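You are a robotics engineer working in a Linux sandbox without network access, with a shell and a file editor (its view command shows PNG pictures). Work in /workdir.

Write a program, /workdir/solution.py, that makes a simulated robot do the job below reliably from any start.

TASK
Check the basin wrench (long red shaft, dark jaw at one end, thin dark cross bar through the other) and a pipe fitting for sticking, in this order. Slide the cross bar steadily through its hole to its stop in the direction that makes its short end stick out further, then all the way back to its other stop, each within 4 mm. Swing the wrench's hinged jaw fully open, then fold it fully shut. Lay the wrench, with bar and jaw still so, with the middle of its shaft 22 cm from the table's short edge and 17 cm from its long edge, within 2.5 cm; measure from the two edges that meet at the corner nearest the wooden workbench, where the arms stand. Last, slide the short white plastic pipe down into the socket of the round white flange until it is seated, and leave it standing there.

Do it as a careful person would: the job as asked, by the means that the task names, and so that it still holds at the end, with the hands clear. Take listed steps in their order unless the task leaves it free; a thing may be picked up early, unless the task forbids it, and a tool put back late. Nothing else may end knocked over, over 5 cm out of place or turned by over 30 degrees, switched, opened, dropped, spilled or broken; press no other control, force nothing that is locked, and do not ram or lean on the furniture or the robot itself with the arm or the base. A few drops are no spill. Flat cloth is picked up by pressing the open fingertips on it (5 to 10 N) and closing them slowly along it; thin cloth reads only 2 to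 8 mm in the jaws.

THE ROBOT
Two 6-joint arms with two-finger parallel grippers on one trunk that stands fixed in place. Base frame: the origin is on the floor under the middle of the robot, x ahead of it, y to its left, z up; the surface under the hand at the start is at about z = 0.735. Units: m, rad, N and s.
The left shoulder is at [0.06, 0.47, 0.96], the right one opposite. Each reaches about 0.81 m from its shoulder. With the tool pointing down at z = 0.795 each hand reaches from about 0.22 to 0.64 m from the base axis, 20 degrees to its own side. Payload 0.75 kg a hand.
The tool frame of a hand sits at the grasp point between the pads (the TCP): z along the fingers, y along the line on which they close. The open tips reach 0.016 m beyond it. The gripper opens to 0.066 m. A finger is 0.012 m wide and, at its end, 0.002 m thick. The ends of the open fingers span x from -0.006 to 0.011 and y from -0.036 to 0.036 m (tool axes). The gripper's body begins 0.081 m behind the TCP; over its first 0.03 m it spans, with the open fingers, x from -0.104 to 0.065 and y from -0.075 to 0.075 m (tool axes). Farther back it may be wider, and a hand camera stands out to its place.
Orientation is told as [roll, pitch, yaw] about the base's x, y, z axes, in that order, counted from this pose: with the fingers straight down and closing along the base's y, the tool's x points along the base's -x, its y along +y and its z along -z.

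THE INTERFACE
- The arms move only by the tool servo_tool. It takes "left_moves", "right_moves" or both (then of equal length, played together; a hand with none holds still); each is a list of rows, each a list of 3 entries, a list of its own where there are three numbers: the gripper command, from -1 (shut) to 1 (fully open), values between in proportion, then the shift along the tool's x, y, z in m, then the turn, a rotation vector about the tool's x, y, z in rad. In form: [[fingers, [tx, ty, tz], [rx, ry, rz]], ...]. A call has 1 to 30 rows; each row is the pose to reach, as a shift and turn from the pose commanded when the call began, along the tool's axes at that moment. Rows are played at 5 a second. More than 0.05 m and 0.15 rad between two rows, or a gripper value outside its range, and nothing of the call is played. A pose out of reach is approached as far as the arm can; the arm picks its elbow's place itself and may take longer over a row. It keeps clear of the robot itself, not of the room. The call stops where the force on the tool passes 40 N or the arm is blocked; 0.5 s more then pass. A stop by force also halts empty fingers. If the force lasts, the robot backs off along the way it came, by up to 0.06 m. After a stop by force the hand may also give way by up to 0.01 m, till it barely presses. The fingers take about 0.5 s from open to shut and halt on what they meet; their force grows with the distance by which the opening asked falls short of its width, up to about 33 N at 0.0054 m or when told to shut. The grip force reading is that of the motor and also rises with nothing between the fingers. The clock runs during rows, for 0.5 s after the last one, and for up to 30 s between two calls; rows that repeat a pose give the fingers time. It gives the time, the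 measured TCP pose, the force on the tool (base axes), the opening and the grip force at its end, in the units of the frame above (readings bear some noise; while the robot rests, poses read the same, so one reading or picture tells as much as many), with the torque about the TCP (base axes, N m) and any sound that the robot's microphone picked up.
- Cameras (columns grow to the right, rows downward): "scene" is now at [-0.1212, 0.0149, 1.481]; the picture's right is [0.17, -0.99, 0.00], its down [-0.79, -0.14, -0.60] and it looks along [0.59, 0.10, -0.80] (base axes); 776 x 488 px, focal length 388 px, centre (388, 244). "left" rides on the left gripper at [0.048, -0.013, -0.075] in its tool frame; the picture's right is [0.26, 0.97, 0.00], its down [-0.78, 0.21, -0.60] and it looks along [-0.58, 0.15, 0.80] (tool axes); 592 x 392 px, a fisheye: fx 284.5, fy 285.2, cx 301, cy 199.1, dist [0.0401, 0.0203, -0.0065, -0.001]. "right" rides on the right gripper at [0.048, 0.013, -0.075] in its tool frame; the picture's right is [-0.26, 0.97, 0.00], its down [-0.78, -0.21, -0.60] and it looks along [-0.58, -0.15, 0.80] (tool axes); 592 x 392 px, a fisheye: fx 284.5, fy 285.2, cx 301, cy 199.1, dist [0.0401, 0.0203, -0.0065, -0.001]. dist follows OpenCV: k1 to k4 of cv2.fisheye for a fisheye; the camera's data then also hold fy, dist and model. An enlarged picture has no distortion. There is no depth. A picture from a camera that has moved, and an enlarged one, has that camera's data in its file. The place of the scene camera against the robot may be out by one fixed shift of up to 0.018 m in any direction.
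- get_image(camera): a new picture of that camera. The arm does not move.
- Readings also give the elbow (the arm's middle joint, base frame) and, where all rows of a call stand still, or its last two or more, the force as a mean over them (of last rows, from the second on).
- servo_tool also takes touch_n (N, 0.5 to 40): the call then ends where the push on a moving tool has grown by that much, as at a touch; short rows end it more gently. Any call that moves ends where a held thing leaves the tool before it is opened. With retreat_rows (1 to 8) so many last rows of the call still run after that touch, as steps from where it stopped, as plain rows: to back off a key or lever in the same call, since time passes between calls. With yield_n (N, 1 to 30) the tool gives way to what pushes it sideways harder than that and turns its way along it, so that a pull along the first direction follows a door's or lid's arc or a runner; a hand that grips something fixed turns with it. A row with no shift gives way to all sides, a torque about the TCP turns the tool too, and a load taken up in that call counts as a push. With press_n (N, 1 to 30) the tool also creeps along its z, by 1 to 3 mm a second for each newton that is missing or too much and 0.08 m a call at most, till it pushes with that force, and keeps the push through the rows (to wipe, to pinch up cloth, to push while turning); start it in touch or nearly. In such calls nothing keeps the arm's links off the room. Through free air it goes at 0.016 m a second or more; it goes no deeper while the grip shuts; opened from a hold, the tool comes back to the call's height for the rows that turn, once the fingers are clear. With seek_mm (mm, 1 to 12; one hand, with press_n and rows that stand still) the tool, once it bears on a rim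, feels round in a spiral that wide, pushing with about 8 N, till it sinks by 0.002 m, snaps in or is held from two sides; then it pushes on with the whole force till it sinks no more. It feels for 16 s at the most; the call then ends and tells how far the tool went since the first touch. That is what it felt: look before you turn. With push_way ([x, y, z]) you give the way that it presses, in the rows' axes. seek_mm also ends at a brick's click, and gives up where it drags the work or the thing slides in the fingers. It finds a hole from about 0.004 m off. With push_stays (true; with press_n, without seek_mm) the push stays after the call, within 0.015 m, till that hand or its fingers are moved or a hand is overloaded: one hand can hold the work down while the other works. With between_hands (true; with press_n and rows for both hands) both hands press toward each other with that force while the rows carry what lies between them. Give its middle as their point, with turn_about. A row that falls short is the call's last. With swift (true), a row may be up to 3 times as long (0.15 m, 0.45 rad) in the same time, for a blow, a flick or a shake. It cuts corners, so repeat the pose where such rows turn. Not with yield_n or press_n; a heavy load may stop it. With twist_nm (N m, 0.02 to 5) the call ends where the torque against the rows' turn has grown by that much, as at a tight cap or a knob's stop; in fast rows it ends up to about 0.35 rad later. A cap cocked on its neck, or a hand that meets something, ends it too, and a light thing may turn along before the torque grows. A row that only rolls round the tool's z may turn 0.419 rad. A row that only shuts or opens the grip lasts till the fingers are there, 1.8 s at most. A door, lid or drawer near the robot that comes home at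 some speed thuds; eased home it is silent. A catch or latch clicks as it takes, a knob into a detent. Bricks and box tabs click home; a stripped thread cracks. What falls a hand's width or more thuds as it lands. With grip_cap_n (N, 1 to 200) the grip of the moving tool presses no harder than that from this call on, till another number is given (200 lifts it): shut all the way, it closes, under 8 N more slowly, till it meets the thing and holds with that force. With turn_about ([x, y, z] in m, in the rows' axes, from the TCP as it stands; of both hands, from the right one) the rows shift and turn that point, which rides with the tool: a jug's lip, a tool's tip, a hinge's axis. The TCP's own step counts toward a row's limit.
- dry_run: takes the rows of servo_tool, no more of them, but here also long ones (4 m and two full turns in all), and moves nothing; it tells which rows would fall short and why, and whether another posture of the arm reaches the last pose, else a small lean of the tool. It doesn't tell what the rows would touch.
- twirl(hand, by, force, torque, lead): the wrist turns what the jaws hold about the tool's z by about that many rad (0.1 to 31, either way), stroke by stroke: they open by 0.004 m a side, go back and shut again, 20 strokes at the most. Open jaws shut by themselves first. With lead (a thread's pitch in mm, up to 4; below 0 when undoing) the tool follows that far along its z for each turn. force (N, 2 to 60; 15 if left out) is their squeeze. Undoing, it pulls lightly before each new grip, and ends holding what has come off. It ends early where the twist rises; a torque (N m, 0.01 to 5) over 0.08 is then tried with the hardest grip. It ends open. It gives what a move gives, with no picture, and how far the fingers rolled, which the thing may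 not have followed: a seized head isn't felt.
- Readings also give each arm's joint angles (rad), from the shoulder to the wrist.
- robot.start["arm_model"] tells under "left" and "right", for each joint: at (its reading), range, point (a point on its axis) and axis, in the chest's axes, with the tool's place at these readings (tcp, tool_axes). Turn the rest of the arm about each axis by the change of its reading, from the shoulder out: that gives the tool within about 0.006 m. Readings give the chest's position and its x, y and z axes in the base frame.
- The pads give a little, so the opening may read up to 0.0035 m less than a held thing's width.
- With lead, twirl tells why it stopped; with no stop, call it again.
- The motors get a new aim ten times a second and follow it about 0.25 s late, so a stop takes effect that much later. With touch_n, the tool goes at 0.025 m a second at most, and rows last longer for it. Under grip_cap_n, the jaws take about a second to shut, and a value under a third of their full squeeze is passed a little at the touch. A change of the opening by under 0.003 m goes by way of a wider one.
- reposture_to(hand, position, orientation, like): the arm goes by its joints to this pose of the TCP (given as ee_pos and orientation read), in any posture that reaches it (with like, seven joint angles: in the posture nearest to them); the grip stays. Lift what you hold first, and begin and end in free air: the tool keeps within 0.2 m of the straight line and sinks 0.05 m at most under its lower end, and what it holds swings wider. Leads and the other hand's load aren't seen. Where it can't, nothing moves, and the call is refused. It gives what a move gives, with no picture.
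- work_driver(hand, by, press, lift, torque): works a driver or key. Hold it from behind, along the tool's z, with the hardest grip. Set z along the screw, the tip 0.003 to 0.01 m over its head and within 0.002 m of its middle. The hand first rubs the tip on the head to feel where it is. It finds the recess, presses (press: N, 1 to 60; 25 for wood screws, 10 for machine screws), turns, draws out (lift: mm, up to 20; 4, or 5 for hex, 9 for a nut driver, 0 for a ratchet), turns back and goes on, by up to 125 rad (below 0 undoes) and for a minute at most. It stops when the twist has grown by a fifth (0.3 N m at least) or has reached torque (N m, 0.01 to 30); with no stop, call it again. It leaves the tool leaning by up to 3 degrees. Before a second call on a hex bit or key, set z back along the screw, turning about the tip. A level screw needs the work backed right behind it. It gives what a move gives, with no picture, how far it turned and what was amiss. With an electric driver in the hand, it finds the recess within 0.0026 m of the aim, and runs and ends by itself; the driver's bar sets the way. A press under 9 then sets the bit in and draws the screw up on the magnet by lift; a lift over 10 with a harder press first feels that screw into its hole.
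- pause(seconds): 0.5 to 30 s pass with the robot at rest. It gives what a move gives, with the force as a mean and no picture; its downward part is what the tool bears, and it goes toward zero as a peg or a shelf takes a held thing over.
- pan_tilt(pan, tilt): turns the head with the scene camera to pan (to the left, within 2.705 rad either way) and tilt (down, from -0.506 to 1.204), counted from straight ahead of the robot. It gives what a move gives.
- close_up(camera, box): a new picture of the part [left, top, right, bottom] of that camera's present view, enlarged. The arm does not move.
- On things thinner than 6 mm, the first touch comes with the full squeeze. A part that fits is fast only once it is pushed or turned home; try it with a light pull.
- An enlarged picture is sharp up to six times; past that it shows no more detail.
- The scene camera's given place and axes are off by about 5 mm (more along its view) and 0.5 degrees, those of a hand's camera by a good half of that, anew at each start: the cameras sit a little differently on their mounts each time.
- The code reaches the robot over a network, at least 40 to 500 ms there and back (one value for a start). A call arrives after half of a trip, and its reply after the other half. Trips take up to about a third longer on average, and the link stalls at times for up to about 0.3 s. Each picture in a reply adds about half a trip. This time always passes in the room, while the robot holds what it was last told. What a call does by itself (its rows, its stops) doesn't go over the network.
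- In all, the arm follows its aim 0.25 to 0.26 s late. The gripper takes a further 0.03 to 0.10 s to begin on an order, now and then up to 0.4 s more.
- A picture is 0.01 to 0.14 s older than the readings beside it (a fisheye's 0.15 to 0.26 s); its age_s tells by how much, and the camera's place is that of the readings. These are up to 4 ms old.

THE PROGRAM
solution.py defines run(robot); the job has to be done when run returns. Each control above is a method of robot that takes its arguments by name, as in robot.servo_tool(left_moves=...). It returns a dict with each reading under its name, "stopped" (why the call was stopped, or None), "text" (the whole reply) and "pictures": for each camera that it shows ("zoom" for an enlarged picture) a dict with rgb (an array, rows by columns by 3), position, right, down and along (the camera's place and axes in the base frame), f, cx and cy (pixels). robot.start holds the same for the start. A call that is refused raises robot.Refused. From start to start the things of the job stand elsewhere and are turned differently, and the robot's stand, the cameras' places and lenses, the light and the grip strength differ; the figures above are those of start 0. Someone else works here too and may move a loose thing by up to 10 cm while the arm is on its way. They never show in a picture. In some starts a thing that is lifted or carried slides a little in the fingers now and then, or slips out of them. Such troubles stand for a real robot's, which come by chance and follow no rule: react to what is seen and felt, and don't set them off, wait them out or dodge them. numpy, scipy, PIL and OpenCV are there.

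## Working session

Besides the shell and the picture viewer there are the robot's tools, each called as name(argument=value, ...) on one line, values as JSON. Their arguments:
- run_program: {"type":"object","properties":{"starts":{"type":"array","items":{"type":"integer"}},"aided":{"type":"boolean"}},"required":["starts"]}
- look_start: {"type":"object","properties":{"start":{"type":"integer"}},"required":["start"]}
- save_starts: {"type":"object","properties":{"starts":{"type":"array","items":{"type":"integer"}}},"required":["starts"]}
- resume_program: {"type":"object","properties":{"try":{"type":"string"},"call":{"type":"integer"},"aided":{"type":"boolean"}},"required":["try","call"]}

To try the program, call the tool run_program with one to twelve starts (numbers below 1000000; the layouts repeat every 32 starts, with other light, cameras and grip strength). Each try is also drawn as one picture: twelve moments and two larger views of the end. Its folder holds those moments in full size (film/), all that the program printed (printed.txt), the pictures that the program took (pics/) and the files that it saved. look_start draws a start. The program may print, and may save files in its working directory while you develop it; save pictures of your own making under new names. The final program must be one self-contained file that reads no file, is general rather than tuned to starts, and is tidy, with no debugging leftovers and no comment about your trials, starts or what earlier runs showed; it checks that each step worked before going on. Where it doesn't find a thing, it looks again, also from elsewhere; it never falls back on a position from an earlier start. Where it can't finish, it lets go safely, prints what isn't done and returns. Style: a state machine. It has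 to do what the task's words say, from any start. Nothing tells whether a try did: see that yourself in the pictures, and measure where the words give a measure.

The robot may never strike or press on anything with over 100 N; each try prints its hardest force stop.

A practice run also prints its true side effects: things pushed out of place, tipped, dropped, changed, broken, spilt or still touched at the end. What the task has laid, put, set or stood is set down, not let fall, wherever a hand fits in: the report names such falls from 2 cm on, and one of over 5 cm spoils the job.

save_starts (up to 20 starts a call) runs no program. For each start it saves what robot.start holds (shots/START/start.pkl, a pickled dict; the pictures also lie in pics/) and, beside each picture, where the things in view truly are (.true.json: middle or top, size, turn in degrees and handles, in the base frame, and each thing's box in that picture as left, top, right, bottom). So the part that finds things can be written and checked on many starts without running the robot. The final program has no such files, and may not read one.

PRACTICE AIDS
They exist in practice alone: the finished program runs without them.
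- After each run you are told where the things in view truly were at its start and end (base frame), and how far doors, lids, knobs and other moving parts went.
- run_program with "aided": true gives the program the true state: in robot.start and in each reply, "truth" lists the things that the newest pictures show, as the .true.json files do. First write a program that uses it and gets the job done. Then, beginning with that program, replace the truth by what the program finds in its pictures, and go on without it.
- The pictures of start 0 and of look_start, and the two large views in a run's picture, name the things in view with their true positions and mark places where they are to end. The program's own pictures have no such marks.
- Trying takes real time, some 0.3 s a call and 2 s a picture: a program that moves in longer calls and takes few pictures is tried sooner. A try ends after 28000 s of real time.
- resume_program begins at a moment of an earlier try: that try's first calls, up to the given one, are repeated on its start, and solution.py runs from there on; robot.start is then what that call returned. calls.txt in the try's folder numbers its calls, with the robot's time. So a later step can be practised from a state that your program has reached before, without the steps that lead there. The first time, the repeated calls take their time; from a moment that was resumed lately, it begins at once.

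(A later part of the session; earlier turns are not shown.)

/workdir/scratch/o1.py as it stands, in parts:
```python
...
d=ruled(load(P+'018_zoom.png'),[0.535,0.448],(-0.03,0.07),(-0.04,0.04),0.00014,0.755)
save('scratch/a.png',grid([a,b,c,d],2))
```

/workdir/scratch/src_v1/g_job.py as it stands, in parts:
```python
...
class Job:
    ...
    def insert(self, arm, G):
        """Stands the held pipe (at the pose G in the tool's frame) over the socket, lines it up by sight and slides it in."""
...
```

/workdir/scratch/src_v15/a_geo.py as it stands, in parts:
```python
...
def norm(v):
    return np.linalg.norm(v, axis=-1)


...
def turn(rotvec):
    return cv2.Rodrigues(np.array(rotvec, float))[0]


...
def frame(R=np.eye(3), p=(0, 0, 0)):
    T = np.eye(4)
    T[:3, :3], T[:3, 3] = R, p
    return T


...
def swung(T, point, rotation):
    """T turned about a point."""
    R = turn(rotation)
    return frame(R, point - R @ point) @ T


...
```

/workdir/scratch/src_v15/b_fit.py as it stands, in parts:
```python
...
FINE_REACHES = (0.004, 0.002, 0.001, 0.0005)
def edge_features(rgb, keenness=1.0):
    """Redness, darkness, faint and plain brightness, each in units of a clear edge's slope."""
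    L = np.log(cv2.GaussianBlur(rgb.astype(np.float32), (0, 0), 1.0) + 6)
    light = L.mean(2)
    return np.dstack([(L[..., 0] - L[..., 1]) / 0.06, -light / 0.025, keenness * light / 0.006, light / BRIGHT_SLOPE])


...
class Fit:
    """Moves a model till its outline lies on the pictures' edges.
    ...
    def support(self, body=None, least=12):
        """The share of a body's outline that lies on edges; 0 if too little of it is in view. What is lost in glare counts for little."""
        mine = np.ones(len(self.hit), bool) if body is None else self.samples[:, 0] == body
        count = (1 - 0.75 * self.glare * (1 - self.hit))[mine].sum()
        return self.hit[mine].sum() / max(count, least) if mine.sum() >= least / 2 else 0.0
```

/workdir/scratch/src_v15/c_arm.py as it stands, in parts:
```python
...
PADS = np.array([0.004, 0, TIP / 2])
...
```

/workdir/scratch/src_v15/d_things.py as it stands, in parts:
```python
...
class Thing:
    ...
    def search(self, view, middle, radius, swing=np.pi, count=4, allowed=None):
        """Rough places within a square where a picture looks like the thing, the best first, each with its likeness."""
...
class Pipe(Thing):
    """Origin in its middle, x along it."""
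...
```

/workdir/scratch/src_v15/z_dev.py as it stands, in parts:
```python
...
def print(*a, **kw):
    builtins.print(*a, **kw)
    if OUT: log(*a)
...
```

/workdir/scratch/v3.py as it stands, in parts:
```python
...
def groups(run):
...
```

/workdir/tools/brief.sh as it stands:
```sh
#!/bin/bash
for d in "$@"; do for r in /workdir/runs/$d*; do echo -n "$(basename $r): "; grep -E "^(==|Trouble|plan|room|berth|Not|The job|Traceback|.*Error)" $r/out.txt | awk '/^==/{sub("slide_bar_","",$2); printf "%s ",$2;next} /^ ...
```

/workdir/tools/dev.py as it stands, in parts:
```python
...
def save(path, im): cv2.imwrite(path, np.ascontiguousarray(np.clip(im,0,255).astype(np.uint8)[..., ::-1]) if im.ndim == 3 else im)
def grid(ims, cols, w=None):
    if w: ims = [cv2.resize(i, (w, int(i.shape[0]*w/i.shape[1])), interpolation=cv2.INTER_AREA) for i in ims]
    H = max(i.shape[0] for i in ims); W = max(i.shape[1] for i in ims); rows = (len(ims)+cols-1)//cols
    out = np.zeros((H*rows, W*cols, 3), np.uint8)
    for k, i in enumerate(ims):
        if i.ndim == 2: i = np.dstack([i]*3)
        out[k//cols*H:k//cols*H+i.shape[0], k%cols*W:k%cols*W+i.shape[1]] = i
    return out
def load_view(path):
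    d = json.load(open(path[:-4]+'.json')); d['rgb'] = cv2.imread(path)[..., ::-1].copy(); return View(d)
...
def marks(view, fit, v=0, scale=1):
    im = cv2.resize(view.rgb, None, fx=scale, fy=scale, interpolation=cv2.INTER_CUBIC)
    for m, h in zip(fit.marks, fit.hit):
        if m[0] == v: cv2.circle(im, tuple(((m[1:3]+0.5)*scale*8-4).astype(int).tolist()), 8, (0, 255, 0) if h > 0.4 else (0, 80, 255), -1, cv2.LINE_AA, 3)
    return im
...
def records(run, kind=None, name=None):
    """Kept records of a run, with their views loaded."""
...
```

```bash
cd /workdir && tools/brief.sh 088_start513; grep -n -B22 -A6 "^Trouble" runs/088_start513/out.txt | cut -c1-250; cat src/c_arm.py | sed -n 1,250p
```

```text
088_start513:  out (b 0.7l) <Trouble: the left arm was stopped: stopped in row 5 (left hand): the force on the tool passed its limit at 40 > recover survey out (b 1.0l) back (b 0.39l) swing_jaw [room 2.59] (b 0.0l) (b 0.0l) survey lay_wrench [berth 1.96] (f 0.23l) (b 0.19l) survey check_wrench seat_pipe (w 0.53l) find_socket enter_socket push_home check_all <The job is done.> 
23-   depth [(0.63, np.float64(2.2)), (0.63, np.float64(2.2)), (0.63, np.float64(2.2))]
24-lined up right basin wrench [-3.2  6.4 -2.2 22.3]
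25-== survey W 353,162,745 y46 t0 | 0.008 | 0.2 | P 358,-76,746 y89 t0 | F 419,59,751 y163 t0
26-   track basin wrench [(0.33, 0.69, [-0.0, -0.0, 0.0, 0.0])]
27-   parts [0.58, 0.68, 0.91] [ 0.1  0.1  0.   0.9  0.3 12.1] slide 7.9 jaw 1.2 0.4 0.93
28-   track flange [(0.67, 0.95, [0.0, -0.0, 0.0, 0.0])]
29-   find white pipe [(0.59, 0.92, [0.359, -0.075]), (0.47, 0.93, [0.359, -0.075]), (0.33, 0.92, [0.359, -0.075]), (0.29, 0.54, [0.368, -0.076]), (0.24, 0.68, [0.357, -0.072])]
30-   track white pipe [(0.39, 0.97, [-0.0, -0.0, 0.0, 2.0])]
31-off goal [-24.7  86.1]
32-== slide_bar_out W 353,162,745 y46 t0 | 0.008 | 0.2 | P 358,-76,746 y89 t0 | F 419,59,751 y163 t0
33-plan basin wrench 1 0.7 left [61. 43. 85.  0. 52. 22.]
34-   track basin wrench [(0.28, 0.6, [-1.0, 0.0, 0.0, 3.0])]
35-   parts [0.41, 0.78, 0.73] [ 0.1  0.1  0.   1.1  0.3 20.1] slide 8.1 jaw -2.8 2.8 0.75
36-   down [ 0.3 -1.2 -0.6 -0.7 -2.6 -3.1]
37-   down [ 0.7  0.1  0.7 -0.1  0.5  2.7]
38-   down [-1.8  0.5 -1.9  3.4  3.8  0.8]
39-   held 0.009 [-1.8  0.3 -2.2  3.8  1.  -0.1] W 353,162,745 y46 t0 | 0.0081 | 0.3 | P 358,-76,746 y89 t0 | F 419,59,751 y163 t0
40-   track flange [(0.02, 0.45, [1.0, 2.0, 0.0, 0.0])]
41-   track flange [(0.06, 0.44, [-22.0, -23.0, 0.0, 0.0])]
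42-   find flange [(0.0, 0.53, [0.52, 0.039]), (0.0, 0.43, [0.451, 0.001]), (0.0, 0.3, [0.518, 0.0]), (0.0, 0.17, [0.493, -0.012]), (0.0, 0.46, [0.382, 0.043])]
43-   track white pipe [(0.45, 0.91, [0.0, 0.0, 0.0, 3.0])]
44-   press 7.6
45:Trouble: the left arm was stopped: stopped in row 5 (left hand): the force on the tool passed its limit at 40 N (the readings are from after the stop); the commanded pose is now the measured one
46-== recover W 353,162,745 y47 t1 | 0.0111 | 0.3 | P 358,-76,746 y89 t0 | F 419,59,751 y163 t0
47-== survey W 353,162,745 y47 t0 | 0.0113 | 0.3 | P 358,-76,746 y89 t0 | F 419,59,751 y163 t0
48-   track basin wrench [(0.39, 0.7, [1.0, -1.0, 0.0, -0.0])]
49-   parts [0.58, 0.58, 0.91] [ 0.1  0.1  0.   0.9  0.3 12. ] slide 11.8 jaw 1.0 0.3 0.93
50-   track flange [(0.6, 0.96, [-0.0, -0.0, 0.0, 0.0])]
51-   track white pipe [(0.34, 0.97, [-0.0, -0.0, 0.0, 0.0])]
# ---------------------------------------------------------------- the arms

JOINTS = [0, 1, 3, 4, 5, 6]
OPEN = 0.066
TIP = 0.016
PADS = np.array([0.004, 0, TIP / 2])
FINGERTIPS = np.array([[0.004, -OPEN / 2, TIP], [0.004, OPEN / 2, TIP]])
WEDGE = np.array([(0.0086, 0, TIP), (-0.0012, 0, TIP), (0.0086, 0.0014, TIP), (0.0133, 0.002, -0.008),
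                  (0.0133, 0.0124, -0.008), (-0.0093, 0.002, -0.008), (-0.0093, 0.0124, -0.008)])
KNUCKLE = np.array([(x, y, -0.04) for x in (-0.019, 0.019) for y in (0.004, 0.03)])
FINGERS = [[((WEDGE + Y * OPEN / 2) * [1, side, 1], DARK, 0.0005) for side in (-1, 1)]]
HAND_BODY = np.array([(x, y, z) for x in (-0.104, -0.02, 0.065) for y in (-0.075, 0, 0.075) for z in (-0.081, -0.125)]
                     + [(x, y, -0.23) for x in (-0.05, 0.05) for y in (-0.05, 0.05)])
HAND_OUTLINE = np.vstack([HAND_BODY] + [np.linspace((0.012, 0.038, TIP), (0.03, 0.075, -0.081), 12) * [x, y, 1]
                                        for x in (-1, 1) for y in (-1, 1)])
STAND_FRONT, STAND_TOP = 0.17, 0.835
TALL_CLUTTER = 0.07
SHOULDER_STRENGTH, COMPLIANCE = 17.2, 0.003
TRUST = np.array([0.6, 0.6, 0.6, 0.3, 0.3, 0.3])


class Chain:
    """The kinematics of one arm."""

    def __init__(self, model, chest):
        self.at = np.array(model['at'])[JOINTS]
        self.range = np.array(model['range'])[JOINTS]
        self.points = apply(chest, np.array(model['point'])[JOINTS])
        self.axes = unit(np.array(model['axis'])[JOINTS]) @ chest[:3, :3].T
        self.tool = chest @ frame(nearest_rotation(np.array(model['tool_axes']).T), model['tcp'])
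        T, J, points = self.forward(np.zeros(6))
        self.home = T, points, J[3:].T

    def forward(self, q):
        """The tool's pose, the Jacobian and the joints' places."""
        T = np.eye(4)
        points, axes = np.empty((2, 6, 3))
        for j, (a, p, d) in enumerate(zip(self.axes, self.points, q - self.at)):
            points[j], axes[j] = T[:3, :3] @ p + T[:3, 3], T[:3, :3] @ a
            R = turn(a * d)
            T = T @ frame(R, p - R @ p)
        T = T @ self.tool
        return T, np.vstack([np.cross(axes, T[:3, 3] - points).T, axes.T]), points

    def pose(self, q):
        return self.forward(q)[0]

    def posture(self, T):
        """The joint angles that reach T with the elbow up and the wrist bent forward, or None."""
        home, points, axes = self.home
        shoulder, out = points[1], np.cross(axes[1], Z)
        upper, fore = points[2] - shoulder, points[4] - points[2]
        wrist = apply(T @ inv(home), points[4]) - shoulder
        a, b, c = norm(upper), norm(fore), norm(wrist)
        if not abs(a - b) < c < a + b:
            return None
        lean = np.arctan2(norm(wrist[:2]), wrist[2])
        q1 = np.arctan2(np.cross(out, wrist) @ axes[0], out @ wrist)
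        q2 = lean - np.arccos((a * a + c * c - b * b) / (2 * a * c)) - np.arctan2(upper @ out, upper[2])
        q3 = lean + np.arccos((b * b + c * c - a * a) / (2 * b * c)) - np.arctan2(fore @ out, fore[2]) - q2
        basis = np.array([axes[3], axes[4], np.cross(axes[3], axes[4])])
        M = basis @ (turn(axes[0] * q1) @ turn(axes[1] * (q2 + q3))).T @ T[:3, :3] @ home[:3, :3].T @ basis.T
        q4, q5 = np.arctan2(M[1, 0], -M[2, 0]), np.arctan2(np.hypot(M[1, 0], M[2, 0]), M[0, 0])
        q6 = np.arctan2(M[0, 1], M[0, 2]) * np.sign(axes[3] @ axes[5])
        return np.array([q1, q2, q3, q4, q5, q6])

    def margin(self, q):
        return np.minimum(q - self.range[:, 0], self.range[:, 1] - q).min()


class Arm:
    """One arm. Poses are true ones: the joints' zero errors are taken out, and their friction is aimed past."""

    def __init__(self, robot, side):
        self.robot, self.side = robot, side
        start = robot.start
        chest = frame(nearest_rotation(np.array(start['chest axes']).T), start['chest position'])
        self.chain = Chain(start['arm_model'][side], chest)
        self.shoulder = self.chain.points[1]
        self.base, self.zero = np.eye(4), np.zeros(6)
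        self.fingers, self.weight, self.strength = 1.0, 0.0, SHOULDER_STRENGTH
        self.read(start)
        self.mount = self.told_mount = inv(self.chain.pose(self.q)) @ View(start['pictures'][side]).told
        self.blind = None
        self.aim = self.q + self.lags(self.q).mean(0)

    def read(self, reply):
        side = self.side
        R = Rotation.from_euler('xyz', reply[side + '_orientation']).as_matrix() @ DOWN
        self.q = self.joints_at(frame(R, reply[side + '_ee_pos']), np.array(reply[side + '_joint angles'])[JOINTS])
        self.width = reply[side + '_grip_width']
        self.bearing = reply[side + '_force'][2]
        self.stopped = reply.get('stopped') or ('it fell short' if 'out of reach' in reply.get('text', '') else None)

    def joints_at(self, T, near):
        A, J, _ = self.chain.forward(near)
        weight = np.array([5.0, 5, 5, 1, 1, 1])
        J = J * weight[:, None]
        return near + np.linalg.solve(J.T @ J + 0.003 * np.eye(6), J.T @ (gap(A, T) * weight))

    @property
    def pose(self):
        return self.base @ self.chain.pose(self.q + self.zero)

    def azimuth(self, point):
        return np.arctan2(point[1] - self.shoulder[1], point[0] - self.shoulder[0])

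    def lags(self, q):
        """How far the aim must lie from each joint to move it down, and to move it up its range."""
        T, J, points = self.chain.forward(q)
        reach = 0.5 * (norm((points[4] - points[1])[:2]) + norm((T[:3, 3] - points[1])[:2]))
        return np.array([[-0.003, -0.010 - 0.06 * reach, -0.0115, -0.0015, -0.003, -0.0015],
                         [0.003, 0.002, 0.001, 0.0015, 0.003, 0.0015]]) + np.outer([0.008, COMPLIANCE], J[2] * self.weight)

    def give(self, force):
        """How far the tool must be sent beyond what it touches to press down with this force."""
        return force * COMPLIANCE * (self.chain.forward(self.q)[1][2] ** 2).sum()

    def play(self, aims, fingers=None):
        """Sends joint aims as rows."""
        fingers = self.fingers if fingers is None else float(fingers)
        for k in range(0, len(aims), 30):
            back = inv(self.chain.pose(self.aim))
            steps = [back @ self.chain.pose(a) for a in aims[k:k + 30]]
            rows = [[fingers, D[:3, 3].tolist(), rotvec(D[:3, :3]).tolist()] for D in steps]
            self.read(self.robot.servo_tool(**{self.side + '_moves': rows}))
            self.fingers, self.aim = fingers, aims[k + len(rows) - 1]
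            if self.stopped:
                self.aim = self.q.copy()
                raise Trouble('the %s arm was stopped: %s' % (self.side, self.stopped))

    def run_joints(self, path, free=True):
        """Runs through true joint angles. In free air, where the arm ends tells where its aim lies."""
        aim, aims = self.aim, []
        held, way = self.q.copy(), np.zeros(6)
        for q in np.array(path) - self.zero:
            low, high = self.lags(q)
            moves = np.abs(q - held) > 0.001
            way = np.where(moves, np.sign(q - held), way)
            held = np.where(moves, q, held)
            target = np.where(moves, q + np.where(way > 0, high, low), aim)
            g = gap(self.chain.pose(aim), self.chain.pose(target))
            n = int(max(1, np.ceil(norm(g[:3]) / 0.045), np.ceil(norm(g[3:]) / 0.135)))
            aims += list(np.linspace(aim, target, n + 1)[1:])
            aim = target
        before = self.q, self.aim  # dev
        self.play(aims + [aim])
        keep('move', [], side=self.side, q0=before[0], aim0=before[1], aims=np.array(aims), path=np.array(path) - self.zero, q=self.q, way=way, free=free, width=self.width)  # dev
        if free:
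            low, high = self.lags(self.q)
            self.aim = self.aim + (way != 0) * TRUST * (self.q + np.where(way > 0, high, low) - self.aim)

    def relax(self):
        """Stops pushing on or holding up whatever the hand is at."""
        self.weight = 0.0
        self.play(list(np.linspace(self.aim, self.q + self.lags(self.q).mean(0), 3)[1:]))

    def room(self, T):
        """How far the hand keeps from the robot's stand and the arm's own foot."""
        points = apply(T, HAND_OUTLINE)
        stand = np.maximum(points[:, 0] - STAND_FRONT, points[:, 2] - STAND_TOP)
        return min(stand.min(), norm((points - self.shoulder)[:, :2]).min() - 0.14)

    def strain(self, q):
        """Grows as a posture nears a joint's end, a straight elbow or wrist, or the stand; infinite where it is no good."""
        slack = np.array([(self.chain.margin(q - self.zero) - 0.03) / 0.25, (q[2] - 0.8) / 0.55,
                          (q[4] - 0.2) / 0.35, (self.room(self.chain.pose(q)) - 0.005) / 0.02])
        return np.inf if slack.min() < 0 else (np.maximum(0, 1 - slack) ** 2).sum()

    def joint_path(self, poses, start=None):
        """True joint angles for poses in a row, or None if the arm cannot run through them. A joint may fall a little short at its end."""
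        path, back, last = [], inv(self.base), start
        for T in poses:
            q = self.chain.posture(back @ T)
            if q is None:
                return None
            near = self.zero if last is None else last
            q = near + wrap(q - near)
            if self.chain.margin(q - self.zero) < -0.06 or (last is not None and np.abs(q - last).max() > 2.0):
                return None
            last = np.clip(q - self.zero, *(self.chain.range + [0.01, -0.01]).T) + self.zero
            path.append(last)
        return path

    def cost(self, poses):
        """How awkward it is to run through these poses; infinite if it cannot be done."""
        path = self.joint_path(poses)
        return np.inf if path is None else max(map(self.strain, path))

    def moment(self, q, weight):
        """The torque that the arm and its load put on the shoulder."""
        T, _, points = self.chain.forward(q)
        return norm((np.array([points[2], points[4], T[:3, 3]]) - points[1])[:, :2]) @ [12, 18, 4.5 + weight]

    def can_carry(self, poses, weight):
        """Whether the shoulder is strong enough to rise wherever these poses ask it to."""
        path = self.joint_path(poses)
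        return path is not None and all(b[1] >= a[1] or self.moment(a, weight) < self.strength for a, b in zip(path, path[1:]))

    def travel(self, T, height, load=np.zeros((0, 3)), headroom=lambda points: 0):
        """Goes to T by turning the joints evenly. On the way the shoulder lifts the fingers and their load (points in the
        tool's frame) to a height above the table, or to the headroom where that is more, and the hand's body over the tall things."""
        def clearance(q):
            pose = self.base @ self.chain.pose(q)
            tips, body, whole = (apply(pose, np.vstack(parts)) - Z * TABLE for parts in ([FINGERTIPS, load], [HAND_BODY], [HAND_OUTLINE, load]))
            return np.array([tips[:, 2].min(), body[:, 2].min(), (whole[:, 2] - headroom(whole)).min(), self.room(self.chain.pose(q))])

        goal = self.joint_path([T])
        if goal is None:
            raise Trouble('a pose is out of the %s arm\'s reach' % self.side)
        start, end = self.q + self.zero, goal[0]
        distance = max(norm(gap(self.pose, T)[:3]) / 0.033, norm(end - start) / 0.13)
        n = int(distance * (1.5 if len(load) else 1)) + 3
        ease = (1 - np.cos(np.linspace(0, np.pi, n + 1)[1:])) / 4 + np.linspace(0, 0.5, n + 1)[1:]
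        path = start + np.outer(ease, end - start)
        first, last = clearance(start), clearance(end)
        for i, q in enumerate(path[:-1], 1):
            least = np.min([[height, max(height, TALL_CLUTTER + 0.005), 0, 0.035], first + 0.025 * i, last + 0.025 * (n - i)], 0)
            while (clearance(q) < least).any() and q[1] > -0.8:
                q[1] -= 0.005
        self.run_joints(path)

    def follow(self, poses, free=True):
        path = self.joint_path(poses, self.q + self.zero)
        if path is None:
            raise Trouble('a pose is out of the %s arm\'s reach' % self.side)
        self.run_joints(path, free)

    def go(self, T, step=0.015, free=True):
        self.follow(between(self.pose, T, step, step * 4 + 0.02), free)

    def grip(self, opening):
        """Sets the fingers; 0 shuts them hard."""
        self.play([self.aim] * 4, np.clip(2 * opening / OPEN - 1, -1, 1))

    def look(self, box=(60, 0, 540, 330)):
        view = View(self.robot.close_up(camera=self.side, box=list(box))['pictures']['zoom'])
        view.joints = self.joints_at(view.told @ inv(self.told_mount), self.q)
        self.place(view)
        view.blind = self.blind if self.fingers > 0.9 else self.finger_mask(view)
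        return view

    def place(self, view):
        view.pose = self.base @ self.chain.pose(view.joints + self.zero) @ self.mount

    def finger_mask(self, view):
        mask = np.zeros(view.rgb.shape[:2], np.uint8)
        for side in (-1, 1):
            corners = apply(view.pose @ inv(self.mount), (np.vstack([WEDGE, KNUCKLE]) + Y * self.width / 2) * [1, side, 1])
            cv2.fillConvexPoly(mask, cv2.convexHull(view.project(corners).astype(np.int32)), 1)
```

```bash
cd /workdir && cat src/z_dev.py; for f in runs/0[4-8]*/out.txt runs/0[4-8]*/printed.txt; do grep -H -B1 "passed its limit" $f | cut -c1-170; done 2>/dev/null | awk '!s[$0]++' | tail -30
```

```text
import pickle
np.set_printoptions(suppress=True, linewidth=200)
import builtins
def log(*a):
    if OUT: builtins.print(*a, file=OUT[0], flush=True)
    else: builtins.print(*a)
def print(*a, **kw):
    builtins.print(*a, **kw)
    if OUT: log(*a)
OUT = []
def truth(reply, name):
    for t in reply.get('truth', []):
        if t['name'] == name: return t
class Spy:
    def __init__(s, robot): s.r = robot; s.start = robot.start; s.Refused = robot.Refused; s.n = 0; s.last = robot.start; s.f = open('trace.txt', 'w'); OUT[:] = [open('out.txt', 'w')]
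    def __getattr__(s, name):
        def call(**kw):
            r = getattr(s.r, name)(**kw); s.n += 1; s.last = r; report(s)
            side = 'left' if 'left_moves' in kw or kw.get('hand') == 'left' else 'right'
            opts = {k: (np.degrees(v).round().astype(int).tolist() if k == 'like' else v) for k, v in kw.items() if not k.endswith('_moves') and k not in ('position', 'orientation')}
            extra = [l for l in r['text'].split('\n') if not l.startswith(('t:', 'left_', 'right_', 'chest', 'head', 'left joints', 'right joints'))]
            s.f.write(f"{s.n} {name} {opts} t={r.get('t')} " + (f"{side} p={r[side+'_ee_pos']} o={r[side+'_orientation']} F={r[side+'_force']} T={r[side+'_ft_torque']} w={r[side+'_grip_width']} g={r[side+'_grasp_force']} " if 'left_ee_pos' in r else '') + ' | '.join(extra)[:400] + '\n'); s.f.flush()
            return r
        return call
def state(reply):
    w, b, j = (truth(reply, n) for n in ('basin wrench', 'wrench cross bar', 'wrench jaw'))
    return f"W {w and (w['centre'], w['yaw'], w['tilt'])} bar {b and b['now']} jaw {j and j['now']}"

SEEN = {}
KEPT = []
def report(robot):
    for t in robot.last.get('truth', []): SEEN[t['name']] = t
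    if not SEEN: return ''
    now = {t['name'] for t in robot.last.get('truth', [])}
    def g(n, f): return (f(SEEN[n]) + ('' if n in now else '?')) if n in SEEN else '-'
    pose = lambda t: '%d,%d,%d y%d t%d' % (*[round(c * 1000) for c in t['centre']], t['yaw'], t['tilt'])
    return ' | '.join(['W ' + g('basin wrench', pose), g('wrench cross bar', lambda t: str(t['now'])), g('wrench jaw', lambda t: str(t['now'])),
                       'P ' + g('white pipe stub', pose), 'F ' + g('socket flange', pose)])
def meta(view):
    d = {k: v for k, v in view.__dict__.items() if k not in ('rgb', 'features', 'blind')}
    d['blind'] = None if view.blind is None else np.packbits(view.blind)
    d['sum'] = int(view.rgb.astype(np.int64).sum())
    return d
def keep(kind, views, **kw):
    KEPT.append({'kind': kind, 'views': [meta(v) for v in views], 'truth': copy.deepcopy(SEEN), **copy.deepcopy(kw)})
def save_kept():
    pickle.dump(KEPT, open('log.pkl', 'wb'))
import os
class Pk(pickle.Pickler):
    def persistent_id(s, o):
        if isinstance(o, Spy): return 'robot'
        if isinstance(o, type) and globals().get(o.__name__) is o and o.__module__ == Job.__module__: return 'c:' + o.__name__
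class Unpk(pickle.Unpickler):
    def persistent_load(s, p): return s.robot if p == 'robot' else globals()[p[2:]]
def checkpoint(job, name, **kw):
    if 'truth' not in job.robot.start or name in ('set_up', 'calibrate', 'recover'): return
    job.bench.whole.features = None
    with open('ck_%03d_%s.pkl' % (job.robot.n, name), 'wb') as f:
        Pk(f).dump({'job': job, 'name': name, 'n': job.robot.n, 'start': job.robot.start, 'seen': SEEN, **kw})
def restore(robot, path):
    u = Unpk(open(path, 'rb')); u.robot = robot; D = u.load()
    robot.n, robot.start = D['n'], D['start']; SEEN.update(D['seen'])
    def load(p): u = Unpk(open(p, 'rb')); u.robot = robot; return u.load()
    upgrade(D, path, load)
    return D
def upgrade(D, path, load):
    import glob
    b = D['job'].bench
    if not hasattr(b, 'eaves'):
        b.low = b.tall = b.eaves = np.inf
        if b.clutter:
            b.low, b.tall, b.eaves = b.clutter[0][0], b.clutter[1][0], b.clutter[1][0]
            for f in sorted(glob.glob(os.path.dirname(path) + '/ck_*slide_bar_out.pkl'))[:1]: b.eaves = np.minimum(b.eaves, load(f)['job'].bench.clutter[1][0])
    if not hasattr(b, 'told'): b.told = []
runs/045_start92/out.txt-   down [ 0.1 -0.4  0.1 -1.9 -4.7 -8.9]
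runs/045_start92/out.txt:Trouble: the left arm was stopped: stopped in row 1 (left hand): the force on the tool passed its limit at 40 N (the readings are from after the 
runs/045_start92/out.txt-   held 0.009 [ 1.1  0.9  0.2 -1.9 -2.7 -2.7] W 435,443,745 y2 t0 | 0.0062 | 2.1 | P 297,299,746 y-49 t0 | F 461,283,751 y-166 t0
runs/045_start92/out.txt:Trouble: the left arm was stopped: stopped in row 3 (left hand): the force on the tool passed its limit at 40 N (the readings are from after the 
runs/045_start92/out.txt-   held 0.009 [-0.1  0.6  0.   2.8 -0.8 -1.4] W 436,443,745 y2 t0 | 0.0061 | 1.7 | P 297,299,746 y-49 t0 | F 461,283,751 y-166 t0
runs/045_start92/out.txt-   held 0.0092 [ 0.3  0.1  0.2 -0.7  0.2  4.3] W 444,441,745 y4 t0 | 0.0296 | 1.2 | P 297,299,746 y-49 t0 | F 461,283,751 y-166 t0
runs/045_start92/out.txt:Trouble: the left arm was stopped: stopped in row 3 (left hand): the force on the tool passed its limit at 42 N (the readings are from after the 
runs/046_start101/out.txt-   parts [0.38, 0.7, 0.0] [  0.1   0.3   0.    3.    0.2 100. ] slide 29.9 jaw -1.0
runs/046_start101/out.txt:Trouble: the right arm was stopped: stopped in row 5 (right hand): the force on the tool passed its limit at 46 N (the readings are from after t
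runs/054_start221/out.txt-   down [-0.8 -0.2  0.3  0.5  2.3 -2.8]
runs/054_start221/out.txt:Trouble: the right arm was stopped: stopped in row 1 (right hand): the force on the tool passed its limit at 40 N (the readings are from after t
runs/063_start357/out.txt-   in [ 0.7 -1.  -0.8 -7.8  4.6 -3.1] W 331,-211,745 y7 t0 | 0.0007 | 0.0 | P 382,-294,806 y-38 t90 | F 381,-294,751 y-87 t0
runs/063_start357/out.txt:Trouble: the right arm was stopped: stopped in row 10 (right hand): the force on the tool passed its limit at 40 N (the readings are from after 
runs/088_start513/out.txt-   press 7.6
runs/088_start513/out.txt:Trouble: the left arm was stopped: stopped in row 5 (left hand): the force on the tool passed its limit at 40 N (the readings are from after the
runs/045_start92/printed.txt:Trouble: the left arm was stopped: stopped in row 3 (left hand): the force on the tool passed its limit at 43 N (the readings are from after 
runs/045_start92/printed.txt:Trouble: the left arm was stopped: stopped in row 7 (left hand): the force on the tool passed its limit at 40 N (the readings are from after 
runs/045_start92/printed.txt:Trouble: the left arm was stopped: stopped in row 3 (left hand): the force on the tool passed its limit at 45 N (the readings are from after 
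runs/045_start92/printed.txt:Trouble: the left arm was stopped: stopped in row 1 (left hand): the force on the tool passed its limit at 40 N (the readings are from after 
runs/045_start92/printed.txt:Trouble: the left arm was stopped: stopped in row 3 (left hand): the force on the tool passed its limit at 40 N (the readings are from after 
runs/045_start92/printed.txt:Trouble: the left arm was stopped: stopped in row 3 (left hand): the force on the tool passed its limit at 42 N (the readings are from after 
runs/046_start101/printed.txt-Trouble: the fingers came down on something
runs/046_start101/printed.txt:Trouble: the right arm was stopped: stopped in row 5 (right hand): the force on the tool passed its limit at 46 N (the readings are from aft
runs/049_start206/printed.txt:Trouble: the right arm was stopped: stopped in row 3 (right hand): the force on the tool passed its limit at 40 N (the readings are from aft
runs/054_start221/printed.txt-Trouble: the basin wrench is not where it was
runs/054_start221/printed.txt:Trouble: the right arm was stopped: stopped in row 1 (right hand): the force on the tool passed its limit at 40 N (the readings are from aft
runs/062_start357/printed.txt:Trouble: the right arm was stopped: stopped in row 1 (right hand): the force on the tool passed its limit at 40 N (the readings are from aft
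runs/063_start357/printed.txt-Trouble: the white pipe is not where it was
runs/063_start357/printed.txt:Trouble: the right arm was stopped: stopped in row 10 (right hand): the force on the tool passed its limit at 40 N (the readings are from af
runs/088_start513/printed.txt:Trouble: the left arm was stopped: stopped in row 5 (left hand): the force on the tool passed its limit at 40 N (the readings are from after
```

```bash
cd /workdir && sed -n '56,72p' runs/088_start513/trace.txt | cut -c1-230; cat > scratch/r1.py <<'E'
import glob,re,numpy as np,ast
rows=[]
for f in sorted(glob.glob('runs/0[78]*/trace.txt')):
    L=[l for l in open(f) if ' servo_tool ' in l]
    prev=None
    for i,l in enumerate(L):
        m=re.search(r't=([\d.]+) (\w+) p=(\[.*?\]) o=.*? F=(\[.*?\]) T=.*? w=([\d.e-]+) g=([\d.-]+)',l)
        if not m: continue
        t,side,p,F,w,g=m.groups(); cur=(float(t),side,np.array(eval(p)),np.array(eval(F)),float(w),float(g))
        if prev and abs(cur[4]-0.009)<0.002 and abs(prev[4]-0.009)<0.002 and np.linalg.norm(cur[2]-prev[2])>0.012:
            sh=np.array([0.06,0.47 if side=='left' else -0.47])
            rows.append((f.split('/')[1],np.linalg.norm(cur[2][:2]-sh),np.linalg.norm(prev[3]),np.linalg.norm(cur[3]),prev[3][2],cur[3][2]))
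        prev=cur
A=np.array([r[1:] for r in rows]); print(len(A)); print(np.percentile(A,[0,5,25,50,75,95,99,100],axis=0).round(2))
print([ (r[0],round(r[1],2),round(r[3]),round(r[4]),round(r[5])) for r in sorted(rows,key=lambda r:-r[3])[:10]])
E
python3 scratch/r1.py | sed 's/np.float64//g'
```

```text
56 close_up {'camera': 'scene', 'box': [377, 275, 470, 350]} t=None 6.51 times; it has an f, cx and cy of its own
57 servo_tool {} t=126.5 left p=[0.298, 0.0575, 0.8036] o=[0.061, 0.014, -0.697] F=[-7.5, 14.6, 3.7] T=[0.47, 0.14, -0.01] w=0.0659 g=0.0 
58 close_up {'camera': 'left', 'box': [60, 0, 540, 330]} t=None 0.80 times; it has an f, cx and cy of its own
59 servo_tool {} t=129.1 left p=[0.2979, 0.0555, 0.8032] o=[0.061, 0.012, -0.698] F=[-5.6, 11.2, 2.6] T=[0.03, -0.02, 0.0] w=0.0299 g=0.0 
60 servo_tool {} t=130.3 left p=[0.3008, 0.0554, 0.7813] o=[0.057, 0.007, -0.693] F=[1.3, -3.7, 4.7] T=[0.42, 0.11, 0.0] w=0.0299 g=0.1 
61 servo_tool {} t=131.5 left p=[0.3, 0.0537, 0.7713] o=[0.056, 0.003, -0.696] F=[2.8, -4.3, 6.6] T=[0.37, 0.3, 0.08] w=0.0299 g=0.1 
62 servo_tool {} t=132.7 left p=[0.3003, 0.055, 0.7626] o=[0.054, 0.006, -0.691] F=[1.2, -4.9, 5.8] T=[0.48, 0.12, -0.04] w=0.0299 g=0.1 
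63 servo_tool {} t=134.1 left p=[0.2977, 0.0554, 0.75] o=[0.054, 0.011, -0.694] F=[0.0, 2.6, 4.7] T=[0.47, 0.16, -0.08] w=0.0299 g=0.1 
64 servo_tool {} t=135.7 left p=[0.2977, 0.0552, 0.7498] o=[0.056, 0.009, -0.695] F=[-2.8, 6.3, 5.9] T=[0.0, 0.13, 0.02] w=0.009 g=33.1 
65 close_up {'camera': 'left', 'box': [60, 0, 540, 330]} t=None 0.80 times; it has an f, cx and cy of its own
66 close_up {'camera': 'scene', 'box': [286, 239, 435, 350]} t=None 4.40 times; it has an f, cx and cy of its own
67 close_up {'camera': 'scene', 'box': [325, 245, 528, 398]} t=None 3.19 times; it has an f, cx and cy of its own
68 servo_tool {} t=138.8 left p=[0.3002, 0.0525, 0.7494] o=[0.056, 0.007, -0.698] F=[0.4, 1.4, -1.0] T=[-0.48, -0.25, -0.05] w=0.009 g=33.1 stops so far: 1, the hardest at 40 N | stopped in row 5 (left hand): the force on the tool
69 servo_tool {} t=139.9 left p=[0.3001, 0.0525, 0.7495] o=[0.056, 0.007, -0.7] F=[8.8, -13.9, -5.7] T=[0.35, 0.22, 0.07] w=0.009 g=33.1 stops so far: 1, the hardest at 40 N
70 servo_tool {} t=141.5 left p=[0.3002, 0.0528, 0.7498] o=[0.058, 0.007, -0.7] F=[5.7, -10.6, -6.1] T=[0.38, 0.31, 0.03] w=0.03 g=0.0 stops so far: 1, the hardest at 40 N
71 servo_tool {} t=143.3 left p=[0.3014, 0.0514, 0.813] o=[0.052, -0.009, -0.693] F=[-2.1, 1.4, -8.8] T=[-0.37, -0.31, -0.04] w=0.03 g=0.0 stops so far: 1, the hardest at 40 N
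72 servo_tool {} t=145.1 left p=[0.3018, 0.0513, 0.8144] o=[0.052, -0.007, -0.693] F=[-0.6, 2.1, -7.8] T=[-0.42, -0.07, 0.01] w=0.0659 g=0.1 stops so far: 1, the hardest at 40 N
145
[[ 0.25  3.79  9.47 -3.6  -7.  ]
 [ 0.3   5.33 14.35  3.92 -5.4 ]
 [ 0.5   6.85 19.36  4.9  -3.1 ]
 [ 0.52  8.77 21.7   5.4  -0.7 ]
 [ 0.53 14.14 25.4   5.9  11.9 ]
 [ 0.56 21.22 28.4   7.2  14.06]
 [ 0.57 23.22 30.55  8.38 15.32]
 [ 0.57 23.46 31.05  9.4  15.5 ]]
[('072_start449', (0.51), 31, 6, 14), ('088_start511', (0.56), 31, 6, 14), ('088_start509', (0.53), 30, 6, 13), ('088_start515', (0.57), 30, 5, 14), ('088_start518', (0.54), 29, 6, 13), ('088_start513', (0.51), 29, 7, 10), ('087_start498', (0.53), 29, 5, 14), ('085_start451', (0.57), 28, 6, 15), ('085_start479', (0.56), 28, 7, 13), ('085_start481', (0.51), 28, 6, 12)]
```

```bash
cd /workdir && cat > scratch/r2.py <<'E'
import sys; sys.path.insert(0,'tools')
from dev import *
import time
r=records('088_start519','held')[0]
G=r['G']; mount=r['mount']
ims=[]
for n in ('225','262'):
    view=load_view(f'runs/086_start487/pics/{n}_zoom.png'); view.blind=r['views'][0].blind
    view.pose, view.features = mount, edge_features(view.rgb, 0.5)
    def poses(x): return [swung(G, PADS, Y * x[3]) @ frame(turn(Z * x[4]), x[:3])]
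    def fit(along, tilt, play): return Fit([view], Pipe.bodies, poses, [along, 0, 0, tilt, 0], [0.003, 0.0006, 0.002, play, 0.01], FINE_REACHES[1:])
    t0=time.time()
    firm = [fit(along, 0, 0) for along in np.arange(-7, 8) * 0.002]
    tipped = [fit(along, tilt, 0.03) for along in np.arange(-4, 5) * 0.003 for tilt in np.linspace(-1.25, 1.25, 26)]
    S=sorted(firm + tipped, key=lambda f: -(f.support() - 0.4 * min(abs(f.x[3]), 0.3) - 3 * abs(f.x[0])))
    print(n,time.time()-t0,[((f.x*1000).round(),round(f.support(),2)) for f in S[:3]], max(f.support() for f in firm))
    ims.append(marks(view,S[0]))
save('scratch/a.png',grid(ims,2))
E
python3 scratch/r2.py
```

```text
225 1.6061193943023682 [(array([-14.,  -0.,   0.,   0.,   5.]), np.float64(0.5)), (array([-10.,  -0.,   0.,  75., -21.]), np.float64(0.51)), (array([-11.,  -0.,  -1., -82.,  10.]), np.float64(0.51))] 0.5041845929880998
262 1.6571834087371826 [(array([ 2.,  1., -0.,  0., 23.]), np.float64(0.76)), (array([ 2.,  1., -0.,  0., 23.]), np.float64(0.76)), (array([ 1.,  0., -1., 59., -5.]), np.float64(0.77))] 0.7618240646169155
```

View /workdir/scratch/a.png

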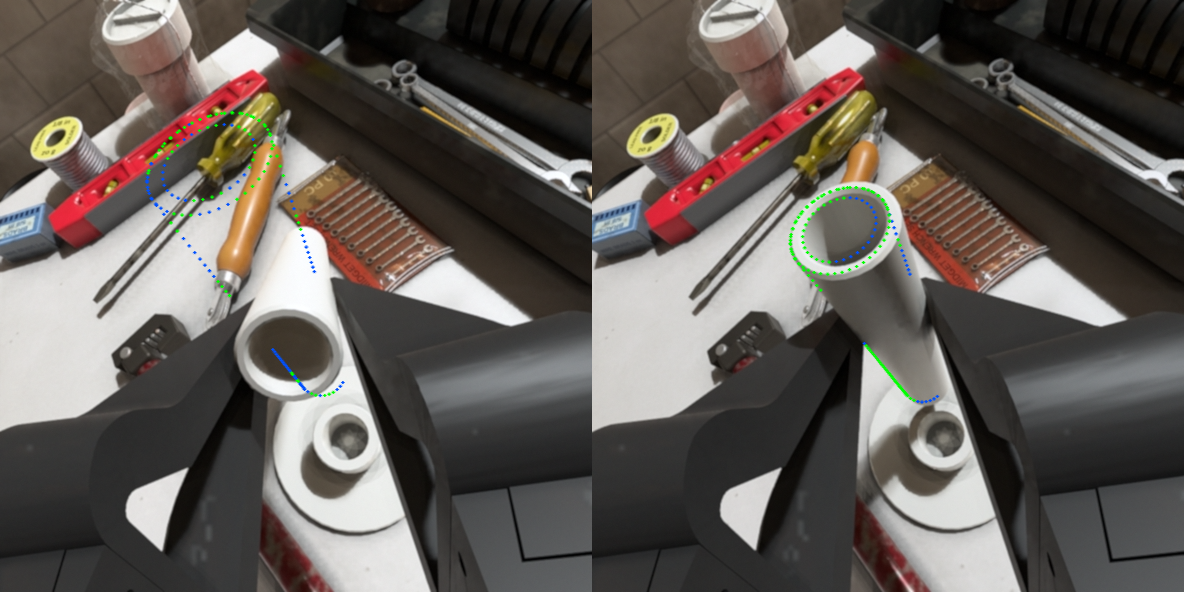

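```bash
cd /workdir && ls && diff -r src scratch/src_v15 && echo same && wc -l src/* && cat tools/build.sh && df -h . | tail -1
```

```text
__pycache__
pics
runs
scratch
shots
solution.py
src
start0
tools
same
   182 src/a_geo.py
   141 src/b_fit.py
   342 src/c_arm.py
   373 src/d_things.py
   203 src/e_bench.py
   264 src/f_plan.py
   564 src/g_job.py
    74 src/z_dev.py
  2143 total
#!/bin/bash
# usage: build.sh [extra.py]   |   build.sh final   |   build.sh resume runs/NNN/ck_x.pkl
cd /workdir
if [ "$1" = final ]; then cat src/[a-y]_*.py | grep -v '# dev$' | sed 's/  # final$//' > solution.py
elif [ "$1" = resume ]; then cat src/[a-z]_*.py | grep -v '# final$' > solution.py
cat >> solution.py <<EOT
def run(robot):
    D = restore(Spy(robot), '/workdir/$2')
    D['job'].run_from(getattr(D['job'], D['name']))
EOT
else cat src/[a-z]_*.py $1 | grep -v '# final$' > solution.py; fi
python3 -m py_compile solution.py
/dev/vda        252G   33G   49G  41% /
```

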